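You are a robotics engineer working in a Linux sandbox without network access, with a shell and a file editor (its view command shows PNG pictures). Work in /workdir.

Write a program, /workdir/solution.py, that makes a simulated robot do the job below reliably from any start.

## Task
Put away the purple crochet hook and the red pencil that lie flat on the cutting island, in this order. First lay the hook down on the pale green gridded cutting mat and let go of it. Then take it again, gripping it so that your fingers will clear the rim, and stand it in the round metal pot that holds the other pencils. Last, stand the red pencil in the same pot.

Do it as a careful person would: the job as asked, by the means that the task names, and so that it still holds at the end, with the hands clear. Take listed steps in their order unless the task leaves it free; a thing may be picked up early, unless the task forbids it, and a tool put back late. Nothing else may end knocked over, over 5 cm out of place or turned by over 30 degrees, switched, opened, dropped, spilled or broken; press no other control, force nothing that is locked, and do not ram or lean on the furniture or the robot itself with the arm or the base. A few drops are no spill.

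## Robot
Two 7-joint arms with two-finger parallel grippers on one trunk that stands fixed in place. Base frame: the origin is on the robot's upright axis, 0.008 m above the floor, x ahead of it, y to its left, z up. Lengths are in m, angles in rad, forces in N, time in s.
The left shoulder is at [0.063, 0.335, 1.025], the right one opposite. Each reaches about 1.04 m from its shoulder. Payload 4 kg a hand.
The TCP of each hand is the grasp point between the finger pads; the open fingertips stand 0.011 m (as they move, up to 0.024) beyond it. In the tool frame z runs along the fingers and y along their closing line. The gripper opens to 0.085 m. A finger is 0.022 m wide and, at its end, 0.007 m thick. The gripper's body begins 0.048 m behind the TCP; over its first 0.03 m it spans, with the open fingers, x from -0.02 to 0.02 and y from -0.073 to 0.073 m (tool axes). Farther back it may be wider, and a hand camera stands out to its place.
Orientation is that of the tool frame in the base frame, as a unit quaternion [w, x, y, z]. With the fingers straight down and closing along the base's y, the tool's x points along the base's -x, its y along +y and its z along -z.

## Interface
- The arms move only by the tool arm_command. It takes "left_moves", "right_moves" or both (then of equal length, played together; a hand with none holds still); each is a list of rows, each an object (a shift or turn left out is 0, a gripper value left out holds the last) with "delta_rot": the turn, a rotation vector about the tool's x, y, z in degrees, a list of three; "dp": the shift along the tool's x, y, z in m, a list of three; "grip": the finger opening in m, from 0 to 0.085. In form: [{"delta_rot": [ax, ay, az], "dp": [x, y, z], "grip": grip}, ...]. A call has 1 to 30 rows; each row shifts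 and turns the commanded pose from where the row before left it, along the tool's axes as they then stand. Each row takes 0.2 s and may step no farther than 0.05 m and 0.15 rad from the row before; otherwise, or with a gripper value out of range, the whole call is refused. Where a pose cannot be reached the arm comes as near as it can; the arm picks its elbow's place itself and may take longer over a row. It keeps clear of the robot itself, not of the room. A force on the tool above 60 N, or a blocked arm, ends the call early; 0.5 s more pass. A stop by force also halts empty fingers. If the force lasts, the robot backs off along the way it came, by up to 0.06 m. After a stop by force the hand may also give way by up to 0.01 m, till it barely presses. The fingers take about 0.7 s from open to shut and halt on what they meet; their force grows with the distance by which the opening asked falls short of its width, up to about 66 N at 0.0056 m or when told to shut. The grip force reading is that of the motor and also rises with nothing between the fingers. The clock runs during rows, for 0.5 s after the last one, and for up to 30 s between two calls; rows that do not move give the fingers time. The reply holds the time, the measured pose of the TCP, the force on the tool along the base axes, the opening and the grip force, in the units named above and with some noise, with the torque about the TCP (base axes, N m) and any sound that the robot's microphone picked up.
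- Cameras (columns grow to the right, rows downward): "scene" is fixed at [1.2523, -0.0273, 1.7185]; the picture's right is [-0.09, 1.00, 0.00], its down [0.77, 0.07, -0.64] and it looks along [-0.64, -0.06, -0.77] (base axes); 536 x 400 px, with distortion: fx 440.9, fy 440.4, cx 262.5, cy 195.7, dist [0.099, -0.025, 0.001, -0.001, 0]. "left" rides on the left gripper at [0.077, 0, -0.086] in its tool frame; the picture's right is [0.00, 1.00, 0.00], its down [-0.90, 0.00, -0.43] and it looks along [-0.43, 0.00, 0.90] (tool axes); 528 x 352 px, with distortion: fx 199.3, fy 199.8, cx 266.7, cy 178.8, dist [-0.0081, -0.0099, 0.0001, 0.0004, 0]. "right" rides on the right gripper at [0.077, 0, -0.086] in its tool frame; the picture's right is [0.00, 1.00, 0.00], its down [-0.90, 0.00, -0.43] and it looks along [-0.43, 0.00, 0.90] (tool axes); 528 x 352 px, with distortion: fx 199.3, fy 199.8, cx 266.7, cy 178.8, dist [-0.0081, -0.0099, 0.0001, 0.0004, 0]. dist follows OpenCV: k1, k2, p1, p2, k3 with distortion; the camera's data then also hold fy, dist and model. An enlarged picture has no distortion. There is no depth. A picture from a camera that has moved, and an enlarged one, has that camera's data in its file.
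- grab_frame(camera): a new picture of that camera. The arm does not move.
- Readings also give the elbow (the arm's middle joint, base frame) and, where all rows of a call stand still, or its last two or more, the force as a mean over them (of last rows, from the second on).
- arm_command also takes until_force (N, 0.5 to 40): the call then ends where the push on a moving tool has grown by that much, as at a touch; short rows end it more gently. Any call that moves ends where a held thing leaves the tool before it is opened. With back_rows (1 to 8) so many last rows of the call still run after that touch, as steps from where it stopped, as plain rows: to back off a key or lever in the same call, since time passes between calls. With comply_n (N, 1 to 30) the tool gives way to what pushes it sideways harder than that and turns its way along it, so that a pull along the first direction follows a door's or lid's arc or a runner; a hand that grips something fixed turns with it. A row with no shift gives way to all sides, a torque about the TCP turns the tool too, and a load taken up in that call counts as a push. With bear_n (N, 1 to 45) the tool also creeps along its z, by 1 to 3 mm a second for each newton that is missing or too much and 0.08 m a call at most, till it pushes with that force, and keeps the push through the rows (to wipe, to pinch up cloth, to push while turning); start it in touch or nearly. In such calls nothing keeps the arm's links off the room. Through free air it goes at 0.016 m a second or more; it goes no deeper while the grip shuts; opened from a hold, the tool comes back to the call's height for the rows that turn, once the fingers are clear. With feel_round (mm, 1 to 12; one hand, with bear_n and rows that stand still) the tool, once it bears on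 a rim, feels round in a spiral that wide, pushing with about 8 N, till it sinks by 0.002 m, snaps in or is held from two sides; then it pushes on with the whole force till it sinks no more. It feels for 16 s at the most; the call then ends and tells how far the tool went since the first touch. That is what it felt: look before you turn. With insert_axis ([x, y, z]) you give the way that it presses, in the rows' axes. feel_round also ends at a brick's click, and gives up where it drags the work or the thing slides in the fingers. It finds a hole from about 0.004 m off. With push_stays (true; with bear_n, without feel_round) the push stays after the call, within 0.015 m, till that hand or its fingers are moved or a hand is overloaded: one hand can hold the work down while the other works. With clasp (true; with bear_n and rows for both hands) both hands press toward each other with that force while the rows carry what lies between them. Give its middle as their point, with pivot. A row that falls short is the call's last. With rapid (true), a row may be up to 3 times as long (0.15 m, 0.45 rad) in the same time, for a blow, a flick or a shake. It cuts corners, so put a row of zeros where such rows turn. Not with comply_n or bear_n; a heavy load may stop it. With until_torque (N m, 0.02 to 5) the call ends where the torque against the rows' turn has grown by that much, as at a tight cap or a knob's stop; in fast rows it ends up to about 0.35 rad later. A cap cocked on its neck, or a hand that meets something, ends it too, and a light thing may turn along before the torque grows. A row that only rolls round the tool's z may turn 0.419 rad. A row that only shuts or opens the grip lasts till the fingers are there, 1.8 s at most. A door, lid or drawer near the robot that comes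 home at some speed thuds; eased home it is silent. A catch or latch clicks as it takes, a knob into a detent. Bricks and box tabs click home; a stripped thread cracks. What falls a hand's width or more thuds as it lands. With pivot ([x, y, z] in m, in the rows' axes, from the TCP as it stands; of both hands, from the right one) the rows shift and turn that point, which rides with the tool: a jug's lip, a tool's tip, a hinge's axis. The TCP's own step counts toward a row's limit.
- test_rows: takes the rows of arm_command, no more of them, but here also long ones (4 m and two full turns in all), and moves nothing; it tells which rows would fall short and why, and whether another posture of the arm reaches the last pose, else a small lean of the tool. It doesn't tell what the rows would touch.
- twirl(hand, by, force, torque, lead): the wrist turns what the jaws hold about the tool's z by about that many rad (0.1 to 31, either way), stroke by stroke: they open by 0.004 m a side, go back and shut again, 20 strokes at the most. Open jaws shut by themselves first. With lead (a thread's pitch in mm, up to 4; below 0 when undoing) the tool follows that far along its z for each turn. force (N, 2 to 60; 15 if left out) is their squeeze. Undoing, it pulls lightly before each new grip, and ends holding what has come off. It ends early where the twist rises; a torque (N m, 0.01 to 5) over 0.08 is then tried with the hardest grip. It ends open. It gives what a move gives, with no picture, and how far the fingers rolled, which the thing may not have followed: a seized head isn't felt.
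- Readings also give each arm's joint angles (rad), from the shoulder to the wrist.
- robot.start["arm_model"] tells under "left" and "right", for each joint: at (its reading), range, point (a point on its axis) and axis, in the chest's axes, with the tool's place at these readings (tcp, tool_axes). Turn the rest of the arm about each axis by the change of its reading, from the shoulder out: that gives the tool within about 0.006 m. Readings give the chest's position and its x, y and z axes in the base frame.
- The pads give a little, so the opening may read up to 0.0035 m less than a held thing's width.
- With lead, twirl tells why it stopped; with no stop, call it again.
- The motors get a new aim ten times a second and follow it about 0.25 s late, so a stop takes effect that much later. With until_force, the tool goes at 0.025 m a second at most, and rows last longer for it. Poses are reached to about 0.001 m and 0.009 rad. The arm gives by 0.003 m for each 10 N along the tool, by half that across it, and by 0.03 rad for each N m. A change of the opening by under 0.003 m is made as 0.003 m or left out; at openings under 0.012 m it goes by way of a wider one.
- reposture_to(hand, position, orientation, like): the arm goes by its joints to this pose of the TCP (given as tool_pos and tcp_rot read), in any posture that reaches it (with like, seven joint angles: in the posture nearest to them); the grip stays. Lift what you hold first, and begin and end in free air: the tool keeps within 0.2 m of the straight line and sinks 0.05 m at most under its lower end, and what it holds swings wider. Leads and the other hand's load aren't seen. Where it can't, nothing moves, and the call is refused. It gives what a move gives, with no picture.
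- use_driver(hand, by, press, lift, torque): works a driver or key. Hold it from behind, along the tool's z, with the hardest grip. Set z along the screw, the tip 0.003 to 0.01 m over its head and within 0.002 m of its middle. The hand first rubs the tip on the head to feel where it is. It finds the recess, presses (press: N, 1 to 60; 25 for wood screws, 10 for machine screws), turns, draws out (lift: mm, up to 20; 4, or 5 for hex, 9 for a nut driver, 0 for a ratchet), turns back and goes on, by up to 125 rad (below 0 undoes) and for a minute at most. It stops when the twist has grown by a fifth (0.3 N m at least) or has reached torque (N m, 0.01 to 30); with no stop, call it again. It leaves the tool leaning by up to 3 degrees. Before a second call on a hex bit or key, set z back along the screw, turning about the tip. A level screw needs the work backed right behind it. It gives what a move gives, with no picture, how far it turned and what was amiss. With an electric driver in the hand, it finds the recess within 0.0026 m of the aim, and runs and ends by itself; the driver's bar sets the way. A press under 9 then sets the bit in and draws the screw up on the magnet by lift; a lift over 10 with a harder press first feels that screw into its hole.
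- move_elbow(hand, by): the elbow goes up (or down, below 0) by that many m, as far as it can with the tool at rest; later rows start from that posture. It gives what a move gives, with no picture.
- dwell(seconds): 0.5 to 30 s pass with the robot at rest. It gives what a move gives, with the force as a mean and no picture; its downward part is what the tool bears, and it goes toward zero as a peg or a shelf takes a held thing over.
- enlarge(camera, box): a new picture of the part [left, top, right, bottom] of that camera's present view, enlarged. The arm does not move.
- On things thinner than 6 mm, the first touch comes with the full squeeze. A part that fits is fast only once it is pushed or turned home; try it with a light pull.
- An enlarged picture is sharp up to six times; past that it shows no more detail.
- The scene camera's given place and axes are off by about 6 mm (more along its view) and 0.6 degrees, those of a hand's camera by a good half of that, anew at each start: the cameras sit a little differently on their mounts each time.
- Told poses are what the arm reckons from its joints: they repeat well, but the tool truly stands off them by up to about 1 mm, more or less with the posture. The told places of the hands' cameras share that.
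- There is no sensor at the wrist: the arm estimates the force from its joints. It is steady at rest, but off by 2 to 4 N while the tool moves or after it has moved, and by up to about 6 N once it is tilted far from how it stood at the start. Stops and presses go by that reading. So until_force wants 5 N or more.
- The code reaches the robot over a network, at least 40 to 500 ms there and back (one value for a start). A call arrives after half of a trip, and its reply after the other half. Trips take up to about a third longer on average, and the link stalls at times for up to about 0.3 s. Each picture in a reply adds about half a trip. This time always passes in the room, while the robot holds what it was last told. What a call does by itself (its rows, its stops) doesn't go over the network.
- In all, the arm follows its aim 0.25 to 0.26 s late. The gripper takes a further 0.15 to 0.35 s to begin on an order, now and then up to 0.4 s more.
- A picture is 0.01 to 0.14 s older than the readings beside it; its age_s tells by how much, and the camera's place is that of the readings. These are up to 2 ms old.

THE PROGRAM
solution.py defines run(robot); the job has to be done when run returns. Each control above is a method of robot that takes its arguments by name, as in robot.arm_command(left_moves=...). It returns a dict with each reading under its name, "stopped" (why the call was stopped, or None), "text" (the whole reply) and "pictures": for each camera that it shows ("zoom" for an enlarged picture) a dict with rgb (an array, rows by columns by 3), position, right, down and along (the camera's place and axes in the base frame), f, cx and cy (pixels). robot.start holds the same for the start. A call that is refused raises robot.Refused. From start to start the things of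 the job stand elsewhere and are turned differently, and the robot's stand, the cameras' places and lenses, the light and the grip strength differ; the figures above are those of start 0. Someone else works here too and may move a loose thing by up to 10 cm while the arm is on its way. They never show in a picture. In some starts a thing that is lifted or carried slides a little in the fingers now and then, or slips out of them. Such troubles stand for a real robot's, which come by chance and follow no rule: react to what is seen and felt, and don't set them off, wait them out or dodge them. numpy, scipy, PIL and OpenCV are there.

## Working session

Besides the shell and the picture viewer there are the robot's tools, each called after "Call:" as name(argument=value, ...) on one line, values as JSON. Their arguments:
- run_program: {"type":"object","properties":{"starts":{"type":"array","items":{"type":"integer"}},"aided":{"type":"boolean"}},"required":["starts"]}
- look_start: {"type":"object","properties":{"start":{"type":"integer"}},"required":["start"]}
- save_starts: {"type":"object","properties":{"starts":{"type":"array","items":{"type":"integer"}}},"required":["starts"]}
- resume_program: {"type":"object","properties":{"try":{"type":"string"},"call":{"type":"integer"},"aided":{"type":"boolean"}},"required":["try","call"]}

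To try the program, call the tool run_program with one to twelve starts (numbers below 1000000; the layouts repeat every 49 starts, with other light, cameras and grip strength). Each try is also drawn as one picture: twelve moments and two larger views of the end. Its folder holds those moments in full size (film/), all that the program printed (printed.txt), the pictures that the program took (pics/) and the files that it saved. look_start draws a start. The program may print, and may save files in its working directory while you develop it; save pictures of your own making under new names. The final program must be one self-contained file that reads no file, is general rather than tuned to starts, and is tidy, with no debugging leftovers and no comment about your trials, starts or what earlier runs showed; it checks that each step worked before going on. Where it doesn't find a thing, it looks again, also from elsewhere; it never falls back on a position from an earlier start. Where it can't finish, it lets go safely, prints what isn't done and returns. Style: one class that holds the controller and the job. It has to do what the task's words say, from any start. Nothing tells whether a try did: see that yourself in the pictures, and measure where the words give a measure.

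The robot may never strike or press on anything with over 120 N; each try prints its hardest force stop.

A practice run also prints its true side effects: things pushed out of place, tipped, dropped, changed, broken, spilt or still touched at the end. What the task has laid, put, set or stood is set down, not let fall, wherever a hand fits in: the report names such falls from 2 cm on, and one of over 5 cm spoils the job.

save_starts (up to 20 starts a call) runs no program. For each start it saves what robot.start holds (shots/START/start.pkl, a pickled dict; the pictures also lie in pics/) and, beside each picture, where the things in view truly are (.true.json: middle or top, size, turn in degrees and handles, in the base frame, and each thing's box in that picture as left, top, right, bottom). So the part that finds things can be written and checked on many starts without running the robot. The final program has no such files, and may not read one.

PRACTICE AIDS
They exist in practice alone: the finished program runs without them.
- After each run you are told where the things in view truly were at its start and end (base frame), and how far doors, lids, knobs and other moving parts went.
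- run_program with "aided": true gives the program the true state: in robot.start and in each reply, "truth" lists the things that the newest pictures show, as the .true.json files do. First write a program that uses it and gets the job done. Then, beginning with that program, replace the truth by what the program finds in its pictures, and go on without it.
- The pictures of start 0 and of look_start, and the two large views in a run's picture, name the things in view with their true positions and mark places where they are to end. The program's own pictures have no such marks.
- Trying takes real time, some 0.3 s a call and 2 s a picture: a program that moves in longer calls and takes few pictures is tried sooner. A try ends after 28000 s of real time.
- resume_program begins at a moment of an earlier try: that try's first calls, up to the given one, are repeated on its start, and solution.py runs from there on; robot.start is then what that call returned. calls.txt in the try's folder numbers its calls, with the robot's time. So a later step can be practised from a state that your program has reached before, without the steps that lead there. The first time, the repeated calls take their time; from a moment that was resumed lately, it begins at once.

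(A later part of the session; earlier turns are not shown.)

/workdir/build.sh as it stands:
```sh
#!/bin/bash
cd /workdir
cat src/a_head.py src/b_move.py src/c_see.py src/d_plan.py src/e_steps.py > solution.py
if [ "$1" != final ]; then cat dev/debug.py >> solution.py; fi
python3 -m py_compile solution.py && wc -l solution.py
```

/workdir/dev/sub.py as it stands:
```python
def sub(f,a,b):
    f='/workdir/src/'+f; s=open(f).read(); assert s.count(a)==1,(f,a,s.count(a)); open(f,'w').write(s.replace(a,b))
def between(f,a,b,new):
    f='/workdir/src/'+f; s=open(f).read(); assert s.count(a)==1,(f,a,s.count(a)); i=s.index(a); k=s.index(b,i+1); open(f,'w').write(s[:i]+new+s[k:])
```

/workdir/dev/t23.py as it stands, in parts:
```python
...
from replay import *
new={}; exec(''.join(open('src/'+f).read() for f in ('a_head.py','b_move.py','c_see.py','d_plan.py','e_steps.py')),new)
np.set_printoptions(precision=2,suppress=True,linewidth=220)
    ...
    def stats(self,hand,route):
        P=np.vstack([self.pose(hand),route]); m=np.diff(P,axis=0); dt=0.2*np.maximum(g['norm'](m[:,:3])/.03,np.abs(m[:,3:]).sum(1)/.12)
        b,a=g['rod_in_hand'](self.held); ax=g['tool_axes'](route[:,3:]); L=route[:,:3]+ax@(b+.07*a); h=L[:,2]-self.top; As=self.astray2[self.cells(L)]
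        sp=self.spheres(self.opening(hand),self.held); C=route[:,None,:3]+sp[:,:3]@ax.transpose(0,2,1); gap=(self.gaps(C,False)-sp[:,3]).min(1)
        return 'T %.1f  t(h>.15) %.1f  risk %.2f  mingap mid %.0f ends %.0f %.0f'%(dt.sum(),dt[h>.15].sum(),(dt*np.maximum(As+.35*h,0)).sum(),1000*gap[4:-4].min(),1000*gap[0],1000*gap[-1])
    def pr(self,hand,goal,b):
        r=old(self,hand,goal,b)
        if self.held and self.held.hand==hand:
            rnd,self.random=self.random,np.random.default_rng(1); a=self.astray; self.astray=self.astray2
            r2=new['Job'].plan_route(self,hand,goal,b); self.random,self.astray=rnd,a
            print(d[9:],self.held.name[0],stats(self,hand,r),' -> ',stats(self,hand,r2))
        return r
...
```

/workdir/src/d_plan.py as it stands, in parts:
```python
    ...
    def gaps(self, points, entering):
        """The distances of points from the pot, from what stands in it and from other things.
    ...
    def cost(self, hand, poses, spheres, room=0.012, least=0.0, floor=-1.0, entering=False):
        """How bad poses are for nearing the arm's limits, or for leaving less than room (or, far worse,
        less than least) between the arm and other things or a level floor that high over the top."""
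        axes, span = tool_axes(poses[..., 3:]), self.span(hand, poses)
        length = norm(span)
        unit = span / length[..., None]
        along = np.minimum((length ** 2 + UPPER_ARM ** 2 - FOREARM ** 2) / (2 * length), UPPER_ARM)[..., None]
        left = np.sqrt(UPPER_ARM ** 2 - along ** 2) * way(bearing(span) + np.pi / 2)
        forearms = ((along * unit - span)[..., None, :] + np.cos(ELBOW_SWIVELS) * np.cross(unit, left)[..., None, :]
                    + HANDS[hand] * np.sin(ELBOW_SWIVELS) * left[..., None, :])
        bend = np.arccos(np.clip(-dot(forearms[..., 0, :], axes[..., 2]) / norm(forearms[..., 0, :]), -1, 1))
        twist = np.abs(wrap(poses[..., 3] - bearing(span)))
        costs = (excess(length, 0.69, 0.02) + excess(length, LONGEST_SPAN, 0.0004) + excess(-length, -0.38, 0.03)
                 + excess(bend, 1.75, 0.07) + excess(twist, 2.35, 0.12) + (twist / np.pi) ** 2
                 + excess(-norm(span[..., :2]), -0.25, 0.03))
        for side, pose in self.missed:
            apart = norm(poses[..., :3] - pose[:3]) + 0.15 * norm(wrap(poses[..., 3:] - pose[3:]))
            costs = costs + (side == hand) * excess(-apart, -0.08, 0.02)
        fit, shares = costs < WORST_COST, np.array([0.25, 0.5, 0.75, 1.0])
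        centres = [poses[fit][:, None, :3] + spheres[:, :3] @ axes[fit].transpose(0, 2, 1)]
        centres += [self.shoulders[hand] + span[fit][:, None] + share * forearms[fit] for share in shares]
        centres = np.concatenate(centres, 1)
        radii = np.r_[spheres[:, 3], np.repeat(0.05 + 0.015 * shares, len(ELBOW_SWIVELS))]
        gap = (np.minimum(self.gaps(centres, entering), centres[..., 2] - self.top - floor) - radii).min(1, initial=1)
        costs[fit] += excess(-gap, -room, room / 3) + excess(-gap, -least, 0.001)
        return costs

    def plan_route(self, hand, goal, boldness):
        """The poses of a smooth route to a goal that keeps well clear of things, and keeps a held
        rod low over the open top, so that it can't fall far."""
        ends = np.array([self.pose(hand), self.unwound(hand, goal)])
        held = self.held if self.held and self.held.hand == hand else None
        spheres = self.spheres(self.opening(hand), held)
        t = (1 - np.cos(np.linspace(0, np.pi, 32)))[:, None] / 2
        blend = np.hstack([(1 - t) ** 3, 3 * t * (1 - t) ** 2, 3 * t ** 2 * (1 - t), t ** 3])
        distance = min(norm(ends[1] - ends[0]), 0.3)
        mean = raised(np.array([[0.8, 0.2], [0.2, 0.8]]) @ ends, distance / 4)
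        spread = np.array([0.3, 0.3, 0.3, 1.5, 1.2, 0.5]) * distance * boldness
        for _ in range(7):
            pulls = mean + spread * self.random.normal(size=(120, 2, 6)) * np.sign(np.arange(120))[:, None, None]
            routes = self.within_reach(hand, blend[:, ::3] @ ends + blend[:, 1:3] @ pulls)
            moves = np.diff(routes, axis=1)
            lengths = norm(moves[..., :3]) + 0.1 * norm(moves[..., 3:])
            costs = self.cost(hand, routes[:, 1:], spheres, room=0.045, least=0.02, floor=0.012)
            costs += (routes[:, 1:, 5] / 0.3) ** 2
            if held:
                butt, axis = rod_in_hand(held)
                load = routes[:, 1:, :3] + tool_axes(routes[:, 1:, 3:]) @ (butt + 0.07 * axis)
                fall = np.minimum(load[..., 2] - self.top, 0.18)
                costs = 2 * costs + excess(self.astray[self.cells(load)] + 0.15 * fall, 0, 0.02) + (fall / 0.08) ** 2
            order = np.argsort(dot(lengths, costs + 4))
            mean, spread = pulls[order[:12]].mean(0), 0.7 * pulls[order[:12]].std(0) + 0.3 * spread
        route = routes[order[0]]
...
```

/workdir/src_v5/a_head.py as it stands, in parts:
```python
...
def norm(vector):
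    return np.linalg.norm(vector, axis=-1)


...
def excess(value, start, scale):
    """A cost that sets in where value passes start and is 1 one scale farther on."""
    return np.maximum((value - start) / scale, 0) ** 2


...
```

```bash
cd /workdir && sed -i "s/r2=new\['Job'\].plan_route(self,hand,goal,b);/self.__class__=new['Job']; r2=self.plan_route(hand,goal,b); self.__class__=J;/" dev/t23.py; for s in 61 62 120 53 71 68; do python3 dev/t23.py runs/026_start$s 2>&1 | grep '^start\|Error' & done; wait
```

```text
start53 h T 1.5  t(h>.15) 0.0  risk 0.00  mingap mid 25 ends 15 37  ->  T 1.5  t(h>.15) 0.0  risk 0.00  mingap mid 30 ends 19 37
start53 h T 7.7  t(h>.15) 5.0  risk 0.35  mingap mid 17 ends 40 22  ->  T 7.9  t(h>.15) 4.1  risk 0.26  mingap mid 23 ends 40 22
start53 p T 3.1  t(h>.15) 0.0  risk 0.02  mingap mid 21 ends 4 37  ->  T 3.2  t(h>.15) 0.0  risk 0.05  mingap mid 20 ends 5 37
start53 p T 5.8  t(h>.15) 4.0  risk 0.30  mingap mid 16 ends 39 23  ->  T 5.4  t(h>.15) 3.1  risk 0.19  mingap mid 19 ends 38 23
start71 h T 3.8  t(h>.15) 0.0  risk 0.00  mingap mid 31 ends 50 22  ->  T 4.3  t(h>.15) 0.0  risk 0.00  mingap mid 31 ends 50 22
start71 h T 1.3  t(h>.15) 0.0  risk 0.00  mingap mid 35 ends 31 37  ->  T 1.4  t(h>.15) 0.0  risk 0.00  mingap mid 34 ends 31 37
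start71 h T 6.8  t(h>.15) 5.0  risk 0.39  mingap mid 3 ends 39 22  ->  T 6.8  t(h>.15) 4.1  risk 0.42  mingap mid 26 ends 39 22
start71 p T 2.0  t(h>.15) 0.0  risk 0.02  mingap mid -2 ends -6 16  ->  T 3.6  t(h>.15) 0.0  risk 0.14  mingap mid 7 ends -5 16
start71 p T 3.4  t(h>.15) 0.0  risk 0.00  mingap mid 30 ends 11 39  ->  T 3.3  t(h>.15) 0.0  risk 0.00  mingap mid 34 ends 11 39
start71 p T 6.8  t(h>.15) 3.2  risk 0.35  mingap mid 2 ends 39 23  ->  T 7.0  t(h>.15) 4.6  risk 0.45  mingap mid 21 ends 39 23
start68 h T 3.4  t(h>.15) 0.0  risk 0.00  mingap mid 34 ends 10 54  ->  T 3.5  t(h>.15) 0.0  risk 0.00  mingap mid 32 ends 10 54
start68 h T 6.0  t(h>.15) 4.9  risk 0.45  mingap mid 24 ends 46 22  ->  T 5.5  t(h>.15) 4.0  risk 0.30  mingap mid 26 ends 46 22
start68 p T 5.9  t(h>.15) 4.8  risk 0.56  mingap mid 12 ends 13 23  ->  T 5.4  t(h>.15) 4.1  risk 0.58  mingap mid 18 ends 13 23
start120 h T 3.7  t(h>.15) 0.0  risk 0.00  mingap mid 34 ends 46 29  ->  T 4.1  t(h>.15) 0.0  risk 0.00  mingap mid 33 ends 46 29
start120 h T 1.6  t(h>.15) 0.0  risk 0.00  mingap mid 29 ends 27 34  ->  T 1.7  t(h>.15) 0.0  risk 0.00  mingap mid 29 ends 27 34
start120 h T 0.2  t(h>.15) 0.0  risk 0.00  mingap mid 26 ends 24 38  ->  T 0.3  t(h>.15) 0.0  risk 0.00  mingap mid 25 ends 24 38
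start120 h T 7.0  t(h>.15) 4.4  risk 0.37  mingap mid 9 ends 36 22  ->  T 6.8  t(h>.15) 4.7  risk 0.42  mingap mid 28 ends 38 22
start120 p T 2.2  t(h>.15) 0.0  risk 0.02  mingap mid -1 ends -7 23  ->  T 2.9  t(h>.15) 0.0  risk 0.18  mingap mid 11 ends -7 23
start120 p T 3.4  t(h>.15) 0.0  risk 0.00  mingap mid 34 ends 26 37  ->  T 3.6  t(h>.15) 0.0  risk 0.00  mingap mid 33 ends 26 37
start120 p T 8.7  t(h>.15) 4.7  risk 0.45  mingap mid 11 ends 42 23  ->  T 8.4  t(h>.15) 2.3  risk 0.22  mingap mid 21 ends 41 23
start120 p T 9.0  t(h>.15) 6.9  risk 0.47  mingap mid 11 ends 42 23  ->  T 8.9  t(h>.15) 5.0  risk 0.36  mingap mid 22 ends 44 23
start120 p T 9.6  t(h>.15) 4.9  risk 0.48  mingap mid 14 ends 44 23  ->  T 9.4  t(h>.15) 5.1  risk 0.38  mingap mid 19 ends 42 23
start120 p T 8.9  t(h>.15) 5.6  risk 0.50  mingap mid 17 ends 42 23  ->  T 8.7  t(h>.15) 4.4  risk 0.34  mingap mid 22 ends 42 23
start120 p T 9.4  t(h>.15) 5.0  risk 0.54  mingap mid 15 ends 50 23  ->  T 9.7  t(h>.15) 4.8  risk 0.46  mingap mid 20 ends 48 23
start62 h T 0.7  t(h>.15) 0.0  risk 0.00  mingap mid 26 ends 19 40  ->  T 0.7  t(h>.15) 0.0  risk 0.00  mingap mid 26 ends 19 40
start62 h T 7.0  t(h>.15) 5.8  risk 0.45  mingap mid 21 ends 40 22  ->  T 7.2  t(h>.15) 5.0  risk 0.29  mingap mid 25 ends 39 22
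start62 h T 6.8  t(h>.15) 5.4  risk 0.45  mingap mid 18 ends 42 22  ->  T 6.9  t(h>.15) 3.7  risk 0.28  mingap mid 20 ends 41 22
start62 p T 2.9  t(h>.15) 0.0  risk 0.02  mingap mid 11 ends -1 43  ->  T 3.2  t(h>.15) 0.0  risk 0.05  mingap mid 18 ends -1 43
start62 p T 8.7  t(h>.15) 7.0  risk 0.44  mingap mid 29 ends 39 23  ->  T 8.7  t(h>.15) 5.7  risk 0.38  mingap mid 28 ends 38 23
start62 p T 2.1  t(h>.15) 0.0  risk 0.00  mingap mid 39 ends 29 45  ->  T 2.1  t(h>.15) 0.0  risk 0.00  mingap mid 35 ends 29 45
start62 p T 6.4  t(h>.15) 4.4  risk 0.28  mingap mid 17 ends 45 23  ->  T 6.3  t(h>.15) 3.3  risk 0.21  mingap mid 24 ends 47 23
start61 h T 2.8  t(h>.15) 0.0  risk 0.00  mingap mid 39 ends 32 97  ->  T 2.6  t(h>.15) 0.0  risk 0.00  mingap mid 35 ends 32 97
start61 h T 5.3  t(h>.15) 4.1  risk 0.35  mingap mid 24 ends 30 22  ->  T 5.0  t(h>.15) 3.1  risk 0.22  mingap mid 26 ends 30 22
start61 p T 3.7  t(h>.15) 0.0  risk 0.03  mingap mid 15 ends -0 30  ->  T 4.2  t(h>.15) 0.0  risk 0.10  mingap mid 20 ends 0 30
start61 p T 0.9  t(h>.15) 0.0  risk 0.00  mingap mid 20 ends 13 35  ->  T 1.0  t(h>.15) 0.0  risk 0.00  mingap mid 27 ends 13 35
start61 p T 3.5  t(h>.15) 0.0  risk 0.00  mingap mid 29 ends 18 39  ->  T 3.4  t(h>.15) 0.0  risk 0.00  mingap mid 28 ends 18 39
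start61 p T 8.3  t(h>.15) 4.4  risk 0.28  mingap mid 29 ends 38 24  ->  T 8.1  t(h>.15) 4.5  risk 0.20  mingap mid 19 ends 38 24
start61 p T 6.3  t(h>.15) 3.6  risk 0.22  mingap mid 31 ends 19 23  ->  T 6.9  t(h>.15) 3.4  risk 0.21  mingap mid 28 ends 19 23
```

```bash
cd /workdir && cat > /tmp/e.py <<'EOF'
import sys; sys.path.insert(0,'dev')
from sub import *
between('d_plan.py','''        gap = (np.minimum(self.gaps(centres, entering)''','''
    def plan_route''','''        gaps = np.minimum(self.gaps(centres, entering), centres[..., 2] - self.top - floor) - radii
        gap = np.ones(costs.shape)
        gap[fit] = gaps.min(1, initial=1)
        return costs + excess(-gap, -room, room / 3) + excess(-gap, -least, 0.001)
''')
sub('d_plan.py','''            costs = self.cost(hand, routes[:, 1:], spheres, room=0.045, least=0.02, floor=0.012)
''','''            least = np.minimum(0.35 * norm(routes[:, 1:, None, :3] - ends[:, :3]).min(-1), 0.02)
            costs = self.cost(hand, routes[:, 1:], spheres, room=0.045, least=least, floor=0.012)
''')
EOF
python3 /tmp/e.py; for s in 61 120 71 68; do python3 dev/t23.py runs/026_start$s 2>&1 | grep '^start\|Error' | sed 's/t(h>.15)//g; s/mingap mid//g' & done; wait
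```

```text
start71 h T 3.8   0.0  risk 0.00   31 ends 50 22  ->  T 4.3   0.0  risk 0.00   31 ends 50 22
start71 h T 1.3   0.0  risk 0.00   35 ends 31 37  ->  T 1.3   0.0  risk 0.00   34 ends 31 37
start71 h T 6.8   5.0  risk 0.39   3 ends 39 22  ->  T 6.7   3.9  risk 0.38   15 ends 37 22
start71 p T 2.0   0.0  risk 0.02   -2 ends -6 16  ->  T 2.9   0.0  risk 0.14   4 ends -6 16
start71 p T 3.4   0.0  risk 0.00   30 ends 11 39  ->  T 3.3   0.0  risk 0.00   31 ends 11 39
start71 p T 6.8   3.2  risk 0.35   2 ends 39 23  ->  T 7.0   4.0  risk 0.42   9 ends 39 23
start68 h T 3.4   0.0  risk 0.00   34 ends 10 54  ->  T 3.2   0.0  risk 0.00   29 ends 10 54
start68 h T 6.0   4.9  risk 0.45   24 ends 46 22  ->  T 5.5   4.1  risk 0.32   26 ends 45 22
start68 p T 5.9   4.8  risk 0.56   12 ends 13 23  ->  T 5.5   4.3  risk 0.54   12 ends 13 23
start120 h T 3.7   0.0  risk 0.00   34 ends 46 29  ->  T 4.1   0.0  risk 0.00   33 ends 46 29
start120 h T 1.6   0.0  risk 0.00   29 ends 27 34  ->  T 1.7   0.0  risk 0.00   29 ends 27 34
start120 h T 0.2   0.0  risk 0.00   26 ends 24 38  ->  T 0.3   0.0  risk 0.00   25 ends 24 38
start120 h T 7.0   4.4  risk 0.37   9 ends 36 22  ->  T 6.7   4.2  risk 0.38   19 ends 36 22
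start120 p T 2.2   0.0  risk 0.02   -1 ends -7 23  ->  T 2.8   0.0  risk 0.12   6 ends -7 23
start120 p T 3.4   0.0  risk 0.00   34 ends 26 37  ->  T 3.3   0.0  risk 0.00   32 ends 26 37
start120 p T 8.7   4.7  risk 0.45   11 ends 42 23  ->  T 8.4   2.4  risk 0.21   19 ends 41 23
start120 p T 9.0   6.9  risk 0.47   11 ends 42 23  ->  T 8.9   4.4  risk 0.33   20 ends 44 23
start120 p T 9.6   4.9  risk 0.48   14 ends 44 23  ->  T 9.2   4.8  risk 0.42   23 ends 42 23
start120 p T 8.9   5.6  risk 0.50   17 ends 42 23  ->  T 8.7   4.4  risk 0.34   22 ends 42 23
start120 p T 9.4   5.0  risk 0.54   15 ends 50 23  ->  T 9.6   4.8  risk 0.46   24 ends 48 23
start61 h T 2.8   0.0  risk 0.00   39 ends 32 97  ->  T 2.6   0.0  risk 0.00   35 ends 32 97
start61 h T 5.3   4.1  risk 0.35   24 ends 30 22  ->  T 5.0   3.2  risk 0.24   24 ends 30 22
start61 p T 3.7   0.0  risk 0.03   15 ends -0 30  ->  T 3.9   0.0  risk 0.04   13 ends -0 30
start61 p T 0.9   0.0  risk 0.00   20 ends 13 35  ->  T 0.9   0.0  risk 0.00   19 ends 13 35
start61 p T 3.5   0.0  risk 0.00   29 ends 18 39  ->  T 3.5   0.0  risk 0.00   27 ends 18 39
start61 p T 8.3   4.4  risk 0.28   29 ends 38 24  ->  T 8.3   4.2  risk 0.20   30 ends 38 24
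start61 p T 6.3   3.6  risk 0.22   31 ends 19 23  ->  T 6.5   3.5  risk 0.18   19 ends 19 23
```

```bash
cd /workdir && sed "s/^        return 'T %.1f/        if self.held.name=='pencil' and gap[0]<0: print(np.c_[L[:,:2],h,As,gap*10,route[:,3:]][::3])\n&/" dev/t23.py > /tmp/t23.py && python3 /tmp/t23.py runs/026_start71 2>&1 | grep -v '^start71 h' | head -30; ls runs/026_start71 runs/026_start71/film
```

```text
stopped in row 4 (right hand): the held thing left the tool; the commanded pose is now the measured one
[[ 0.79 -0.21  0.04  0.03 -0.06  0.74  0.52 -0.14]
 [ 0.8  -0.2   0.04  0.03 -0.03  0.73  0.54 -0.14]
 [ 0.82 -0.19  0.05  0.02 -0.01  0.71  0.58 -0.13]
 [ 0.83 -0.18  0.05  0.02  0.02  0.68  0.61 -0.11]
 [ 0.83 -0.17  0.05  0.01  0.04  0.65  0.62 -0.09]
 [ 0.84 -0.17  0.05 -0.    0.05  0.58  0.6  -0.06]
 [ 0.84 -0.16  0.05 -0.01  0.02  0.46  0.57 -0.04]
 [ 0.83 -0.15  0.05 -0.02  0.06  0.28  0.54 -0.02]
 [ 0.82 -0.13  0.05 -0.04  0.09  0.09  0.53 -0.01]
 [ 0.81 -0.12  0.04 -0.05  0.16 -0.06  0.52 -0.  ]
 [ 0.81 -0.12  0.04 -0.05  0.16 -0.12  0.52  0.  ]]
[[ 0.79 -0.21  0.04  0.03 -0.06  0.75  0.52 -0.14]
 [ 0.8  -0.21  0.05  0.03  0.    0.79  0.56 -0.15]
 [ 0.81 -0.22  0.06  0.04  0.1   0.83  0.63 -0.15]
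 [ 0.83 -0.22  0.07  0.04  0.19  0.77  0.7  -0.16]
 [ 0.86 -0.2   0.09  0.04  0.24  0.59  0.74 -0.16]
 [ 0.88 -0.18  0.1   0.04  0.24  0.31  0.73 -0.14]
 [ 0.87 -0.15  0.09  0.01  0.24  0.05  0.69 -0.12]
 [ 0.85 -0.13  0.08 -0.02  0.24 -0.12  0.63 -0.08]
 [ 0.83 -0.12  0.06 -0.04  0.18 -0.17  0.57 -0.04]
 [ 0.81 -0.12  0.04 -0.05  0.19 -0.14  0.54 -0.01]
 [ 0.81 -0.12  0.04 -0.05  0.16 -0.12  0.52  0.  ]]
start71 p T 2.0  t(h>.15) 0.0  risk 0.02  mingap mid -2 ends -6 16  ->  T 2.9  t(h>.15) 0.0  risk 0.14  mingap mid 4 ends -6 16
start71 p T 3.4  t(h>.15) 0.0  risk 0.00  mingap mid 30 ends 11 39  ->  T 3.3  t(h>.15) 0.0  risk 0.00  mingap mid 31 ends 11 39
start71 p T 6.8  t(h>.15) 3.2  risk 0.35  mingap mid 2 ends 39 23  ->  T 7.0  t(h>.15) 4.0  risk 0.42  mingap mid 9 ends 39 23
runs/026_start71:
calls.txt
dbg.txt
film
film.png
log.pkl
pics
printed.txt
solution.py

runs/026_start71/film:
00_0s.png
01_19s.png
02_62s.png
03_81s.png
04_102s.png
05_125s.png
06_159s.png
07_186s.png
08_238s.png
09_282s.png
10_359s.png
11_415s.png
```

```bash
cd /workdir && ./build.sh
```

```text
1367 solution.py
```

Call:
run_program(starts=[66,67,69,70,72,73,74,75,76,77,78,61], aided=true)

```text
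start 66: the program ran to its end; ended at 337 s after 181 calls; force stops 0; side effects: none; picture: runs/029_start66/film.png
truly, at the start (base frame, m): crochet hook middle [0.646, -0.146, 0.929], turned 82.0 degrees; cutting mat top [0.899, 0.011, 0.926], turned -95.0 degrees; pencil middle [0.51, -0.084, 0.928], turned -93.0 degrees; pencil middle [0.44, 0.012, 1.008], turned -95.0 degrees; pencil middle [0.418, -0.011, 1.011], turned -95.0 degrees; pencil middle [0.442, -0.057, 1.014], turned -95.0 degrees; pencil middle [0.476, 0.01, 1.019], turned -95.0 degrees; pencil middle [0.463, -0.058, 1.01], turned -96.0 degrees; pencil middle [0.494, -0.017, 1.015], turned -95.0 degrees; pencil pot middle [0.455, -0.023, 0.984], turned -95.0 degrees; pin box middle [0.561, -0.192, 0.936], turned -95.0 degrees; thread catcher middle [0.325, -0.134, 0.795], turned -95.0 degrees; pattern portfolio middle [0.566, 0.28, 0.968], turned -92.0 degrees; pattern portfolio middle [0.565, 0.271, 0.96], turned -80.0 degrees; pattern portfolio middle [0.563, 0.272, 0.949], turned -91.0 degrees; pattern portfolio middle [0.567, 0.262, 0.93], turned -88.0 degrees
truly, at the end (base frame, m): crochet hook middle [0.48, -0.038, 0.999], turned -121.0 degrees; cutting mat top [0.899, 0.011, 0.926], turned -95.0 degrees; pencil pot top [0.455, -0.023, 0.928], turned -95.0 degrees; pencil middle [0.43, -0.043, 1.006], turned 36.0 degrees; pattern portfolio middle [0.566, 0.28, 0.968], turned -92.0 degrees; pattern portfolio middle [0.565, 0.271, 0.96], turned -80.0 degrees; pattern portfolio middle [0.563, 0.272, 0.949], turned -91.0 degrees; pattern portfolio middle [0.575, 0.277, 0.939], turned -80.0 degrees; pattern portfolio middle [0.567, 0.262, 0.93], turned -88.0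 degrees
truly, parts that move: near island drawer slides from 0 (shut) to 312 (open) mm: 0 at the start, 0 to 0 on the way, 0 at the end

start 67: the program ran to its end; ended at 290 s after 149 calls; force stops 0; side effects: none; picture: runs/029_start67/film.png
truly, at the start (base frame, m): crochet hook middle [0.726, -0.061, 0.938], turned 22.0 degrees; cutting mat top [0.754, -0.306, 0.935], turned 176.0 degrees; pencil middle [0.653, 0.081, 0.936], turned 178.0 degrees; pin box middle [0.545, 0.028, 0.962], turned -4.0 degrees; pencil middle [0.678, 0.15, 1.022], turned 176.0 degrees; pencil middle [0.677, 0.128, 1.019], turned 175.0 degrees; thread catcher middle [0.599, 0.265, 0.803], turned 176.0 degrees; thread tangle middle [0.528, -0.151, 0.94], turned -121.0 degrees; pencil middle [0.723, 0.175, 1.02], turned 176.0 degrees; pencil middle [0.719, 0.099, 1.024], turned 176.0 degrees; pencil pot middle [0.712, 0.137, 0.992], turned 176.0 degrees; pencil middle [0.746, 0.117, 1.028], turned 176.0 degrees; pencil middle [0.747, 0.153, 1.016], turned 176.0 degrees; marking chalk middle [0.619, -0.239, 0.939], turned -164.0 degrees; thread tangle middle [0.517, -0.411, 0.94], turned -119.0 degrees; thimble middle [0.595, -0.356, 0.946], turned 176.0 degrees
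truly, at the end (base frame, m): crochet hook middle [0.702, 0.167, 1.008], turned -161.0 degrees; cutting mat top [0.754, -0.306, 0.935], turned 176.0 degrees; pencil pot top [0.713, 0.137, 0.936], turned 176.0 degrees; pencil middle [0.692, 0.114, 1.014], turned 140.0 degrees; thread tangle middle [0.517, -0.411, 0.94], turned -119.0 degrees; thimble middle [0.595, -0.356, 0.946], turned 176.0 degrees
truly, parts that move: near island drawer slides from 0 (shut) to 312 (open) mm: 0 at the start, 0 to 0 on the way, 0 at the end

start 69: the program ran to its end; ended at 342 s after 152 calls; force stops 0; side effects: none; picture: runs/029_start69/film.png
truly, at the start (base frame, m): crochet hook middle [0.575, -0.056, 0.944], turned 101.0 degrees; cutting mat top [0.771, -0.252, 0.941], turned -179.0 degrees; pencil middle [0.637, 0.125, 0.942], turned -177.0 degrees; thread tangle middle [0.533, -0.117, 0.946], turned -116.0 degrees; pin box middle [0.534, 0.063, 0.951], turned 1.0 degrees; marking chalk middle [0.63, -0.197, 0.945], turned -159.0 degrees; pencil middle [0.656, 0.195, 1.029], turned -179.0 degrees; pencil middle [0.657, 0.174, 1.025], turned -180.0 degrees; thread tangle middle [0.544, -0.377, 0.946], turned -114.0 degrees; thimble middle [0.617, -0.316, 0.952], turned -179.0 degrees; thread catcher middle [0.567, 0.303, 0.809], turned -179.0 degrees; pencil middle [0.701, 0.148, 1.03], turned -179.0 degrees; pencil middle [0.699, 0.224, 1.026], turned -179.0 degrees; pencil pot middle [0.691, 0.186, 0.998], turned -179.0 degrees; pencil middle [0.727, 0.168, 1.034], turned -179.0 degrees; pencil middle [0.724, 0.205, 1.022], turned -179.0 degrees
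truly, at the end (base frame, m): crochet hook middle [0.677, 0.214, 1.014], turned -149.0 degrees; cutting mat top [0.771, -0.252, 0.941], turned -179.0 degrees; pencil pot top [0.691, 0.186, 0.942], turned -179.0 degrees; pencil middle [0.672, 0.162, 1.021], turned 178.0 degrees; thread tangle middle [0.544, -0.377, 0.946], turned -114.0 degrees; thimble middle [0.617, -0.316, 0.952], turned -179.0 degrees
truly, parts that move: near island drawer slides from 0 (shut) to 312 (open) mm: 0 at the start, 0 to 0 on the way, 0 at the end

start 70: the program ran to its end; ended at 288 s after 147 calls; force stops 0; side effects: none; picture: runs/029_start70/film.png
truly, at the start (base frame, m): crochet hook middle [0.646, -0.008, 0.937], turned -143.0 degrees; cutting mat top [0.879, 0.084, 0.934], turned -85.0 degrees; pencil middle [0.513, -0.077, 0.936], turned -83.0 degrees; pencil middle [0.441, -0.063, 1.022], turned -85.0 degrees; pencil middle [0.463, -0.06, 1.018], turned -85.0 degrees; pencil middle [0.427, 0.004, 1.016], turned -85.0 degrees; pencil middle [0.409, -0.022, 1.019], turned -85.0 degrees; pencil middle [0.463, 0.009, 1.027], turned -84.0 degrees; pencil middle [0.485, -0.015, 1.023], turned -85.0 degrees; pencil pot middle [0.448, -0.027, 0.992], turned -85.0 degrees; pin box middle [0.583, -0.175, 0.944], turned -85.0 degrees; thread catcher middle [0.34, -0.159, 0.803], turned -85.0 degrees; pattern portfolio middle [0.504, 0.29, 0.976], turned -82.0 degrees; pattern portfolio middle [0.505, 0.282, 0.968], turned -70.0 degrees; pattern portfolio middle [0.502, 0.283, 0.957], turned -81.0 degrees; pattern portfolio middle [0.508, 0.273, 0.938], turned -78.0 degrees
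truly, at the end (base frame, m): crochet hook middle [0.424, -0.046, 1.007], turned 133.0 degrees; cutting mat top [0.879, 0.084, 0.934], turned -85.0 degrees; pencil pot top [0.448, -0.027, 0.936], turned -85.0 degrees; pencil middle [0.478, -0.034, 1.013], turned 79.0 degrees; pattern portfolio middle [0.504, 0.29, 0.976], turned -82.0 degrees; pattern portfolio middle [0.505, 0.282, 0.968], turned -70.0 degrees; pattern portfolio middle [0.502, 0.283, 0.957], turned -81.0 degrees; pattern portfolio middle [0.513, 0.289, 0.947], turned -70.0 degrees; pattern portfolio middle [0.508, 0.273, 0.938], turned -78.0 degrees; pencil middle [0.441, -0.063, 1.022], turned -85.0 degrees
truly, parts that move: near island drawer slides from 0 (shut) to 312 (open) mm: 0 at the start, 0 to 0 on the way, 0 at the end

start 72: the program ran to its end; ended at 409 s after 194 calls; force stops 0; side effects: none; picture: runs/029_start72/film.png
truly, at the start (base frame, m): crochet hook middle [0.643, 0.034, 0.94], turned 86.0 degrees; cutting mat top [0.771, -0.226, 0.937], turned -177.0 degrees; pencil pot top [0.679, 0.21, 0.939], turned -177.0 degrees; pencil middle [0.626, 0.147, 0.938], turned -176.0 degrees; thread tangle middle [0.529, -0.098, 0.942], turned -115.0 degrees; marking chalk middle [0.629, -0.175, 0.942], turned -157.0 degrees; pin box middle [0.525, 0.082, 0.965], turned 3.0 degrees; thimble middle [0.619, -0.294, 0.948], turned -177.0 degrees; thread tangle middle [0.547, -0.358, 0.942], turned -113.0 degrees; pencil middle [0.645, 0.196, 1.021], turned -178.0 degrees; pencil middle [0.643, 0.218, 1.025], turned -177.0 degrees; thread catcher middle [0.552, 0.323, 0.806], turned -177.0 degrees; pencil middle [0.69, 0.172, 1.026], turned -177.0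 degrees; pencil middle [0.686, 0.248, 1.022], turned -177.0 degrees; cutting mat middle [0.771, -0.226, 0.936], turned -177.0 degrees; pencil pot middle [0.679, 0.21, 0.995], turned -177.0 degrees
truly, at the end (base frame, m): crochet hook middle [0.7, 0.187, 1.01], turned -140.0 degrees; cutting mat top [0.771, -0.226, 0.937], turned -177.0 degrees; pencil pot top [0.679, 0.21, 0.939], turned -177.0 degrees; pencil middle [0.653, 0.229, 1.016], turned 129.0 degrees; thread tangle middle [0.547, -0.358, 0.942], turned -113.0 degrees; thimble middle [0.619, -0.294, 0.948], turned -177.0 degrees
truly, parts that move: near island drawer slides from 0 (shut) to 312 (open) mm: 0 at the start, 0 to 0 on the way, 0 at the end

start 73: the program ran to its end; ended at 372 s after 189 calls; force stops 0; side effects: none; picture: runs/029_start73/film.png
truly, at the start (base frame, m): crochet hook middle [0.701, -0.095, 0.932], turned 79.0 degrees; cutting mat top [0.768, -0.285, 0.93], turned 178.0 degrees; pencil middle [0.655, 0.099, 0.931], turned 179.0 degrees; pin box middle [0.549, 0.043, 0.939], turned 178.0 degrees; pencil middle [0.678, 0.169, 1.017], turned 178.0 degrees; pencil middle [0.678, 0.147, 1.014], turned 177.0 degrees; thread catcher middle [0.596, 0.281, 0.798], turned 178.0 degrees; thread tangle middle [0.538, -0.137, 0.934], turned -120.0 degrees; pencil middle [0.723, 0.195, 1.015], turned 178.0 degrees; pencil middle [0.72, 0.119, 1.019], turned 178.0 degrees; pencil pot middle [0.713, 0.157, 0.987], turned 178.0 degrees; pencil middle [0.747, 0.138, 1.022], turned 178.0 degrees; pencil middle [0.747, 0.174, 1.011], turned 178.0 degrees; marking chalk middle [0.63, -0.222, 0.934], turned -162.0 degrees; thread tangle middle [0.534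, -0.397, 0.934], turned -118.0 degrees; thimble middle [0.611, -0.339, 0.941], turned 178.0 degrees
truly, at the end (base frame, m): crochet hook middle [0.697, 0.184, 1.003], turned -147.0 degrees; cutting mat top [0.768, -0.284, 0.93], turned 178.0 degrees; pencil pot top [0.713, 0.157, 0.931], turned 178.0 degrees; pencil middle [0.691, 0.133, 1.009], turned 141.0 degrees; thread tangle middle [0.534, -0.397, 0.934], turned -118.0 degrees; thimble middle [0.611, -0.339, 0.941], turned 178.0 degrees
truly, parts that move: near island drawer slides from 0 (shut) to 312 (open) mm: 0 at the start, 0 to 0 on the way, 0 at the end

start 74: the program ran to its end; ended at 300 s after 145 calls; force stops 0; side effects: none; picture: runs/029_start74/film.png
truly, at the start (base frame, m): crochet hook middle [0.609, 0.065, 0.93], turned -59.0 degrees; cutting mat top [0.882, 0.107, 0.927], turned -89.0 degrees; pencil middle [0.504, -0.025, 0.928], turned -88.0 degrees; pencil middle [0.461, 0.065, 1.02], turned -89.0 degrees; pencil middle [0.425, 0.062, 1.008], turned -89.0 degrees; pencil middle [0.405, 0.037, 1.012], turned -89.0 degrees; pencil middle [0.481, 0.039, 1.016], turned -89.0 degrees; pattern portfolio middle [0.524, 0.342, 0.968], turned -86.0 degrees; pattern portfolio middle [0.524, 0.333, 0.96], turned -74.0 degrees; pattern portfolio middle [0.521, 0.334, 0.949], turned -85.0 degrees; pencil middle [0.433, -0.006, 1.014], turned -89.0 degrees; pencil pot middle [0.443, 0.03, 0.984], turned -89.0 degrees; pattern portfolio middle [0.526, 0.324, 0.93], turned -82.0 degrees; pencil middle [0.455, -0.005, 1.011], turned -90.0 degrees; pattern portfolio middle [0.532, 0.34, 0.939], turned -74.0 degrees; thread catcher middle [0.325, -0.094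, 0.795], turned -89.0 degrees
truly, at the end (base frame, m): crochet hook middle [0.429, 0.013, 0.996], turned 155.0 degrees; cutting mat top [0.882, 0.107, 0.927], turned -89.0 degrees; pencil pot top [0.443, 0.03, 0.928], turned -89.0 degrees; pencil middle [0.474, 0.02, 1.006], turned 67.0 degrees; pattern portfolio middle [0.524, 0.342, 0.968], turned -86.0 degrees; pattern portfolio middle [0.524, 0.333, 0.96], turned -74.0 degrees; pattern portfolio middle [0.521, 0.334, 0.949], turned -85.0 degrees; pattern portfolio middle [0.532, 0.34, 0.939], turned -74.0 degrees; pattern portfolio middle [0.526, 0.324, 0.93], turned -82.0 degrees
truly, parts that move: near island drawer slides from 0 (shut) to 312 (open) mm: 0 at the start, 0 to 0 on the way, 0 at the end

start 75: the program ran to its end; ended at 287 s after 151 calls; force stops 0; side effects: none; picture: runs/029_start75/film.png
truly, at the start (base frame, m): crochet hook middle [0.708, -0.01, 0.929], turned 122.0 degrees; cutting mat top [0.804, -0.241, 0.926], turned -177.0 degrees; pencil middle [0.662, 0.133, 0.927], turned -176.0 degrees; thread tangle middle [0.563, -0.112, 0.931], turned -115.0 degrees; pin box middle [0.56, 0.068, 0.953], turned 3.0 degrees; pencil middle [0.679, 0.203, 1.014], turned -178.0 degrees; pencil middle [0.681, 0.182, 1.01], turned -178.0 degrees; marking chalk middle [0.662, -0.19, 0.93], turned -157.0 degrees; thread catcher middle [0.588, 0.309, 0.794], turned -177.0 degrees; thimble middle [0.652, -0.308, 0.937], turned -177.0 degrees; pencil middle [0.721, 0.233, 1.011], turned -177.0 degrees; thread tangle middle [0.58, -0.372, 0.931], turned -113.0 degrees; pencil middle [0.725, 0.157, 1.015], turned -177.0 degrees; pencil pot middle [0.715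, 0.195, 0.983], turned -177.0 degrees; pencil middle [0.75, 0.178, 1.019], turned -177.0 degrees; pencil middle [0.747, 0.214, 1.007], turned -178.0 degrees
truly, at the end (base frame, m): crochet hook middle [0.696, 0.219, 0.999], turned -138.0 degrees; cutting mat top [0.804, -0.241, 0.926], turned -177.0 degrees; pencil pot top [0.715, 0.195, 0.927], turned -177.0 degrees; pencil middle [0.703, 0.165, 1.005], turned 155.0 degrees; thread tangle middle [0.58, -0.372, 0.931], turned -113.0 degrees
truly, parts that move: near island drawer slides from 0 (shut) to 312 (open) mm: 0 at the start, 0 to 0 on the way, 0 at the end

start 76: the program ran to its end; ended at 275 s after 148 calls; force stops 0; side effects: none; picture: runs/029_start76/film.png
truly, at the start (base frame, m): crochet hook middle [0.542, -0.029, 0.93], turned 84.0 degrees; cutting mat top [0.866, 0.154, 0.927], turned -86.0 degrees; pencil middle [0.495, 0.003, 0.928], turned -85.0 degrees; pencil middle [0.448, 0.09, 1.02], turned -86.0 degrees; pencil middle [0.412, 0.087, 1.008], turned -86.0 degrees; pencil middle [0.393, 0.061, 1.012], turned -86.0 degrees; pencil middle [0.469, 0.066, 1.016], turned -86.0 degrees; pencil pot middle [0.432, 0.055, 0.984], turned -86.0 degrees; pencil middle [0.424, 0.018, 1.014], turned -86.0 degrees; pattern portfolio middle [0.497, 0.37, 0.968], turned -84.0 degrees; pattern portfolio middle [0.497, 0.361, 0.96], turned -72.0 degrees; pencil middle [0.446, 0.021, 1.011], turned -87.0 degrees; pattern portfolio middle [0.495, 0.362, 0.949], turned -82.0 degrees; pattern portfolio middle [0.5, 0.353, 0.93], turned -79.0 degrees; pattern portfolio middle [0.506, 0.369, 0.939], turned -71.0 degrees; thread catcher middle [0.32, -0.075, 0.795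], turned -86.0 degrees
truly, at the end (base frame, m): crochet hook middle [0.461, 0.044, 1.0], turned -115.0 degrees; cutting mat top [0.867, 0.153, 0.927], turned -86.0 degrees; pencil pot top [0.432, 0.055, 0.928], turned -86.0 degrees; pencil middle [0.415, 0.029, 1.006], turned 41.0 degrees; pattern portfolio middle [0.497, 0.37, 0.968], turned -84.0 degrees; pattern portfolio middle [0.497, 0.361, 0.96], turned -72.0 degrees; pattern portfolio middle [0.495, 0.362, 0.949], turned -82.0 degrees; pattern portfolio middle [0.506, 0.369, 0.939], turned -71.0 degrees; pattern portfolio middle [0.5, 0.353, 0.93], turned -79.0 degrees; pencil middle [0.448, 0.09, 1.02], turned -86.0 degrees; pencil middle [0.412, 0.087, 1.008], turned -86.0 degrees; pencil middle [0.393, 0.061, 1.012], turned -86.0 degrees
truly, parts that move: near island drawer slides from 0 (shut) to 312 (open) mm: 0 at the start, 0 to 0 on the way, 0 at the end

start 77: the program ran to its end; ended at 381 s after 169 calls; force stops 0; side effects: none; picture: runs/029_start77/film.png
truly, at the start (base frame, m): crochet hook middle [0.699, -0.003, 0.937], turned 126.0 degrees; cutting mat top [0.797, -0.225, 0.934], turned -177.0 degrees; pencil middle [0.648, 0.146, 0.936], turned -175.0 degrees; pin box middle [0.548, 0.08, 0.944], turned -177.0 degrees; thread tangle middle [0.554, -0.1, 0.939], turned -114.0 degrees; pencil middle [0.667, 0.196, 1.018], turned -177.0 degrees; pencil middle [0.664, 0.217, 1.022], turned -177.0 degrees; thread catcher middle [0.572, 0.322, 0.803], turned -177.0 degrees; pencil middle [0.712, 0.172, 1.023], turned -177.0 degrees; marking chalk middle [0.655, -0.176, 0.939], turned -157.0 degrees; pencil middle [0.707, 0.248, 1.019], turned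 -177.0 degrees; pencil pot middle [0.701, 0.21, 0.992], turned -177.0 degrees; thread tangle middle [0.575, -0.359, 0.939], turned -112.0 degrees; pencil middle [0.736, 0.193, 1.027], turned -176.0 degrees; thimble middle [0.646, -0.295, 0.945], turned -177.0 degrees; pencil middle [0.733, 0.229, 1.015], turned -177.0 degrees
truly, at the end (base frame, m): crochet hook middle [0.683, 0.235, 1.007], turned -145.0 degrees; cutting mat top [0.797, -0.225, 0.934], turned -177.0 degrees; pencil pot top [0.701, 0.21, 0.936], turned -177.0 degrees; pencil middle [0.688, 0.18, 1.014], turned 151.0 degrees; thread tangle middle [0.575, -0.359, 0.939], turned -112.0 degrees
truly, parts that move: near island drawer slides from 0 (shut) to 312 (open) mm: 0 at the start, 0 to 0 on the way, 0 at the end

start 78: the program ran to its end; ended at 392 s after 200 calls; force stops 0; side effects: none; picture: runs/029_start78/film.png
truly, at the start (base frame, m): crochet hook middle [0.661, 0.018, 0.93], turned 84.0 degrees; cutting mat top [0.76, -0.201, 0.927], turned -179.0 degrees; pencil middle [0.626, 0.176, 0.928], turned -178.0 degrees; pin box middle [0.523, 0.114, 0.937], turned 1.0 degrees; thread tangle middle [0.522, -0.066, 0.932], turned -116.0 degrees; pencil middle [0.645, 0.247, 1.014], turned -179.0 degrees; pencil middle [0.646, 0.225, 1.011], turned -180.0 degrees; thread catcher middle [0.557, 0.355, 0.795], turned -179.0 degrees; pencil middle [0.69, 0.2, 1.016], turned -179.0 degrees; pencil middle [0.688, 0.276, 1.012], turned -179.0 degrees; pencil pot middle [0.681, 0.238, 0.984], turned -179.0 degrees; pencil middle [0.716, 0.22, 1.02], turned -179.0 degrees; pencil middle [0.713, 0.256, 1.008], turned -179.0 degrees; marking chalk middle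 [0.62, -0.146, 0.931], turned -159.0 degrees; thread tangle middle [0.533, -0.326, 0.932], turned -114.0 degrees; thimble middle [0.606, -0.264, 0.938], turned -179.0 degrees
truly, at the end (base frame, m): crochet hook middle [0.67, 0.269, 1.0], turned -69.0 degrees; cutting mat top [0.761, -0.201, 0.927], turned -179.0 degrees; pencil pot top [0.681, 0.238, 0.928], turned -179.0 degrees; pencil middle [0.664, 0.212, 1.006], turned 146.0 degrees; thread tangle middle [0.533, -0.326, 0.932], turned -114.0 degrees; pencil middle [0.645, 0.247, 1.014], turned -179.0 degrees
truly, parts that move: near island drawer slides from 0 (shut) to 312 (open) mm: 0 at the start, 0 to 0 on the way, 0 at the end

start 61: the program ran to its end; ended at 259 s after 138 calls; force stops 0; side effects: none; picture: runs/029_start61/film.png
truly, at the start (base frame, m): crochet hook middle [0.718, -0.071, 0.931], turned 11.0 degrees; cutting mat top [0.92, -0.007, 0.928], turned -94.0 degrees; pencil middle [0.532, -0.108, 0.93], turned -92.0 degrees; pencil middle [0.464, -0.084, 1.016], turned -94.0 degrees; pencil middle [0.485, -0.084, 1.012], turned -94.0 degrees; pencil middle [0.439, -0.038, 1.013], turned -94.0 degrees; pencil middle [0.515, -0.042, 1.017], turned -94.0 degrees; pencil pot middle [0.476, -0.049, 0.986], turned -94.0 degrees; pencil middle [0.46, -0.014, 1.009], turned -94.0 degrees; pencil middle [0.497, -0.015, 1.021], turned -94.0 degrees; thread catcher middle [0.349, -0.162, 0.797], turned -94.0 degrees; pin box middle [0.586, -0.216, 0.938], turned -94.0 degrees; pattern portfolio middle [0.582, 0.256, 0.97], turned -91.0 degrees; pattern portfolio middle [0.581, 0.247, 0.962], turned -79.0 degrees; pattern portfolio middle [0.578, 0.248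, 0.951], turned -90.0 degrees; pattern portfolio middle [0.583, 0.238, 0.932], turned -87.0 degrees
truly, at the end (base frame, m): crochet hook middle [0.465, -0.062, 1.003], turned 148.0 degrees; cutting mat top [0.92, -0.007, 0.928], turned -94.0 degrees; pencil pot top [0.476, -0.047, 0.93], turned -93.0 degrees; pencil middle [0.495, -0.073, 1.007], turned 94.0 degrees; pattern portfolio middle [0.582, 0.256, 0.97], turned -91.0 degrees; pattern portfolio middle [0.581, 0.247, 0.962], turned -79.0 degrees; pattern portfolio middle [0.578, 0.248, 0.951], turned -90.0 degrees; pencil middle [0.463, -0.083, 1.016], turned -90.0 degrees; pattern portfolio middle [0.59, 0.253, 0.941], turned -79.0 degrees
truly, parts that move: near island drawer slides from 0 (shut) to 312 (open) mm: 0 at the start, 0 to 0 on the way, 0 at the end
```

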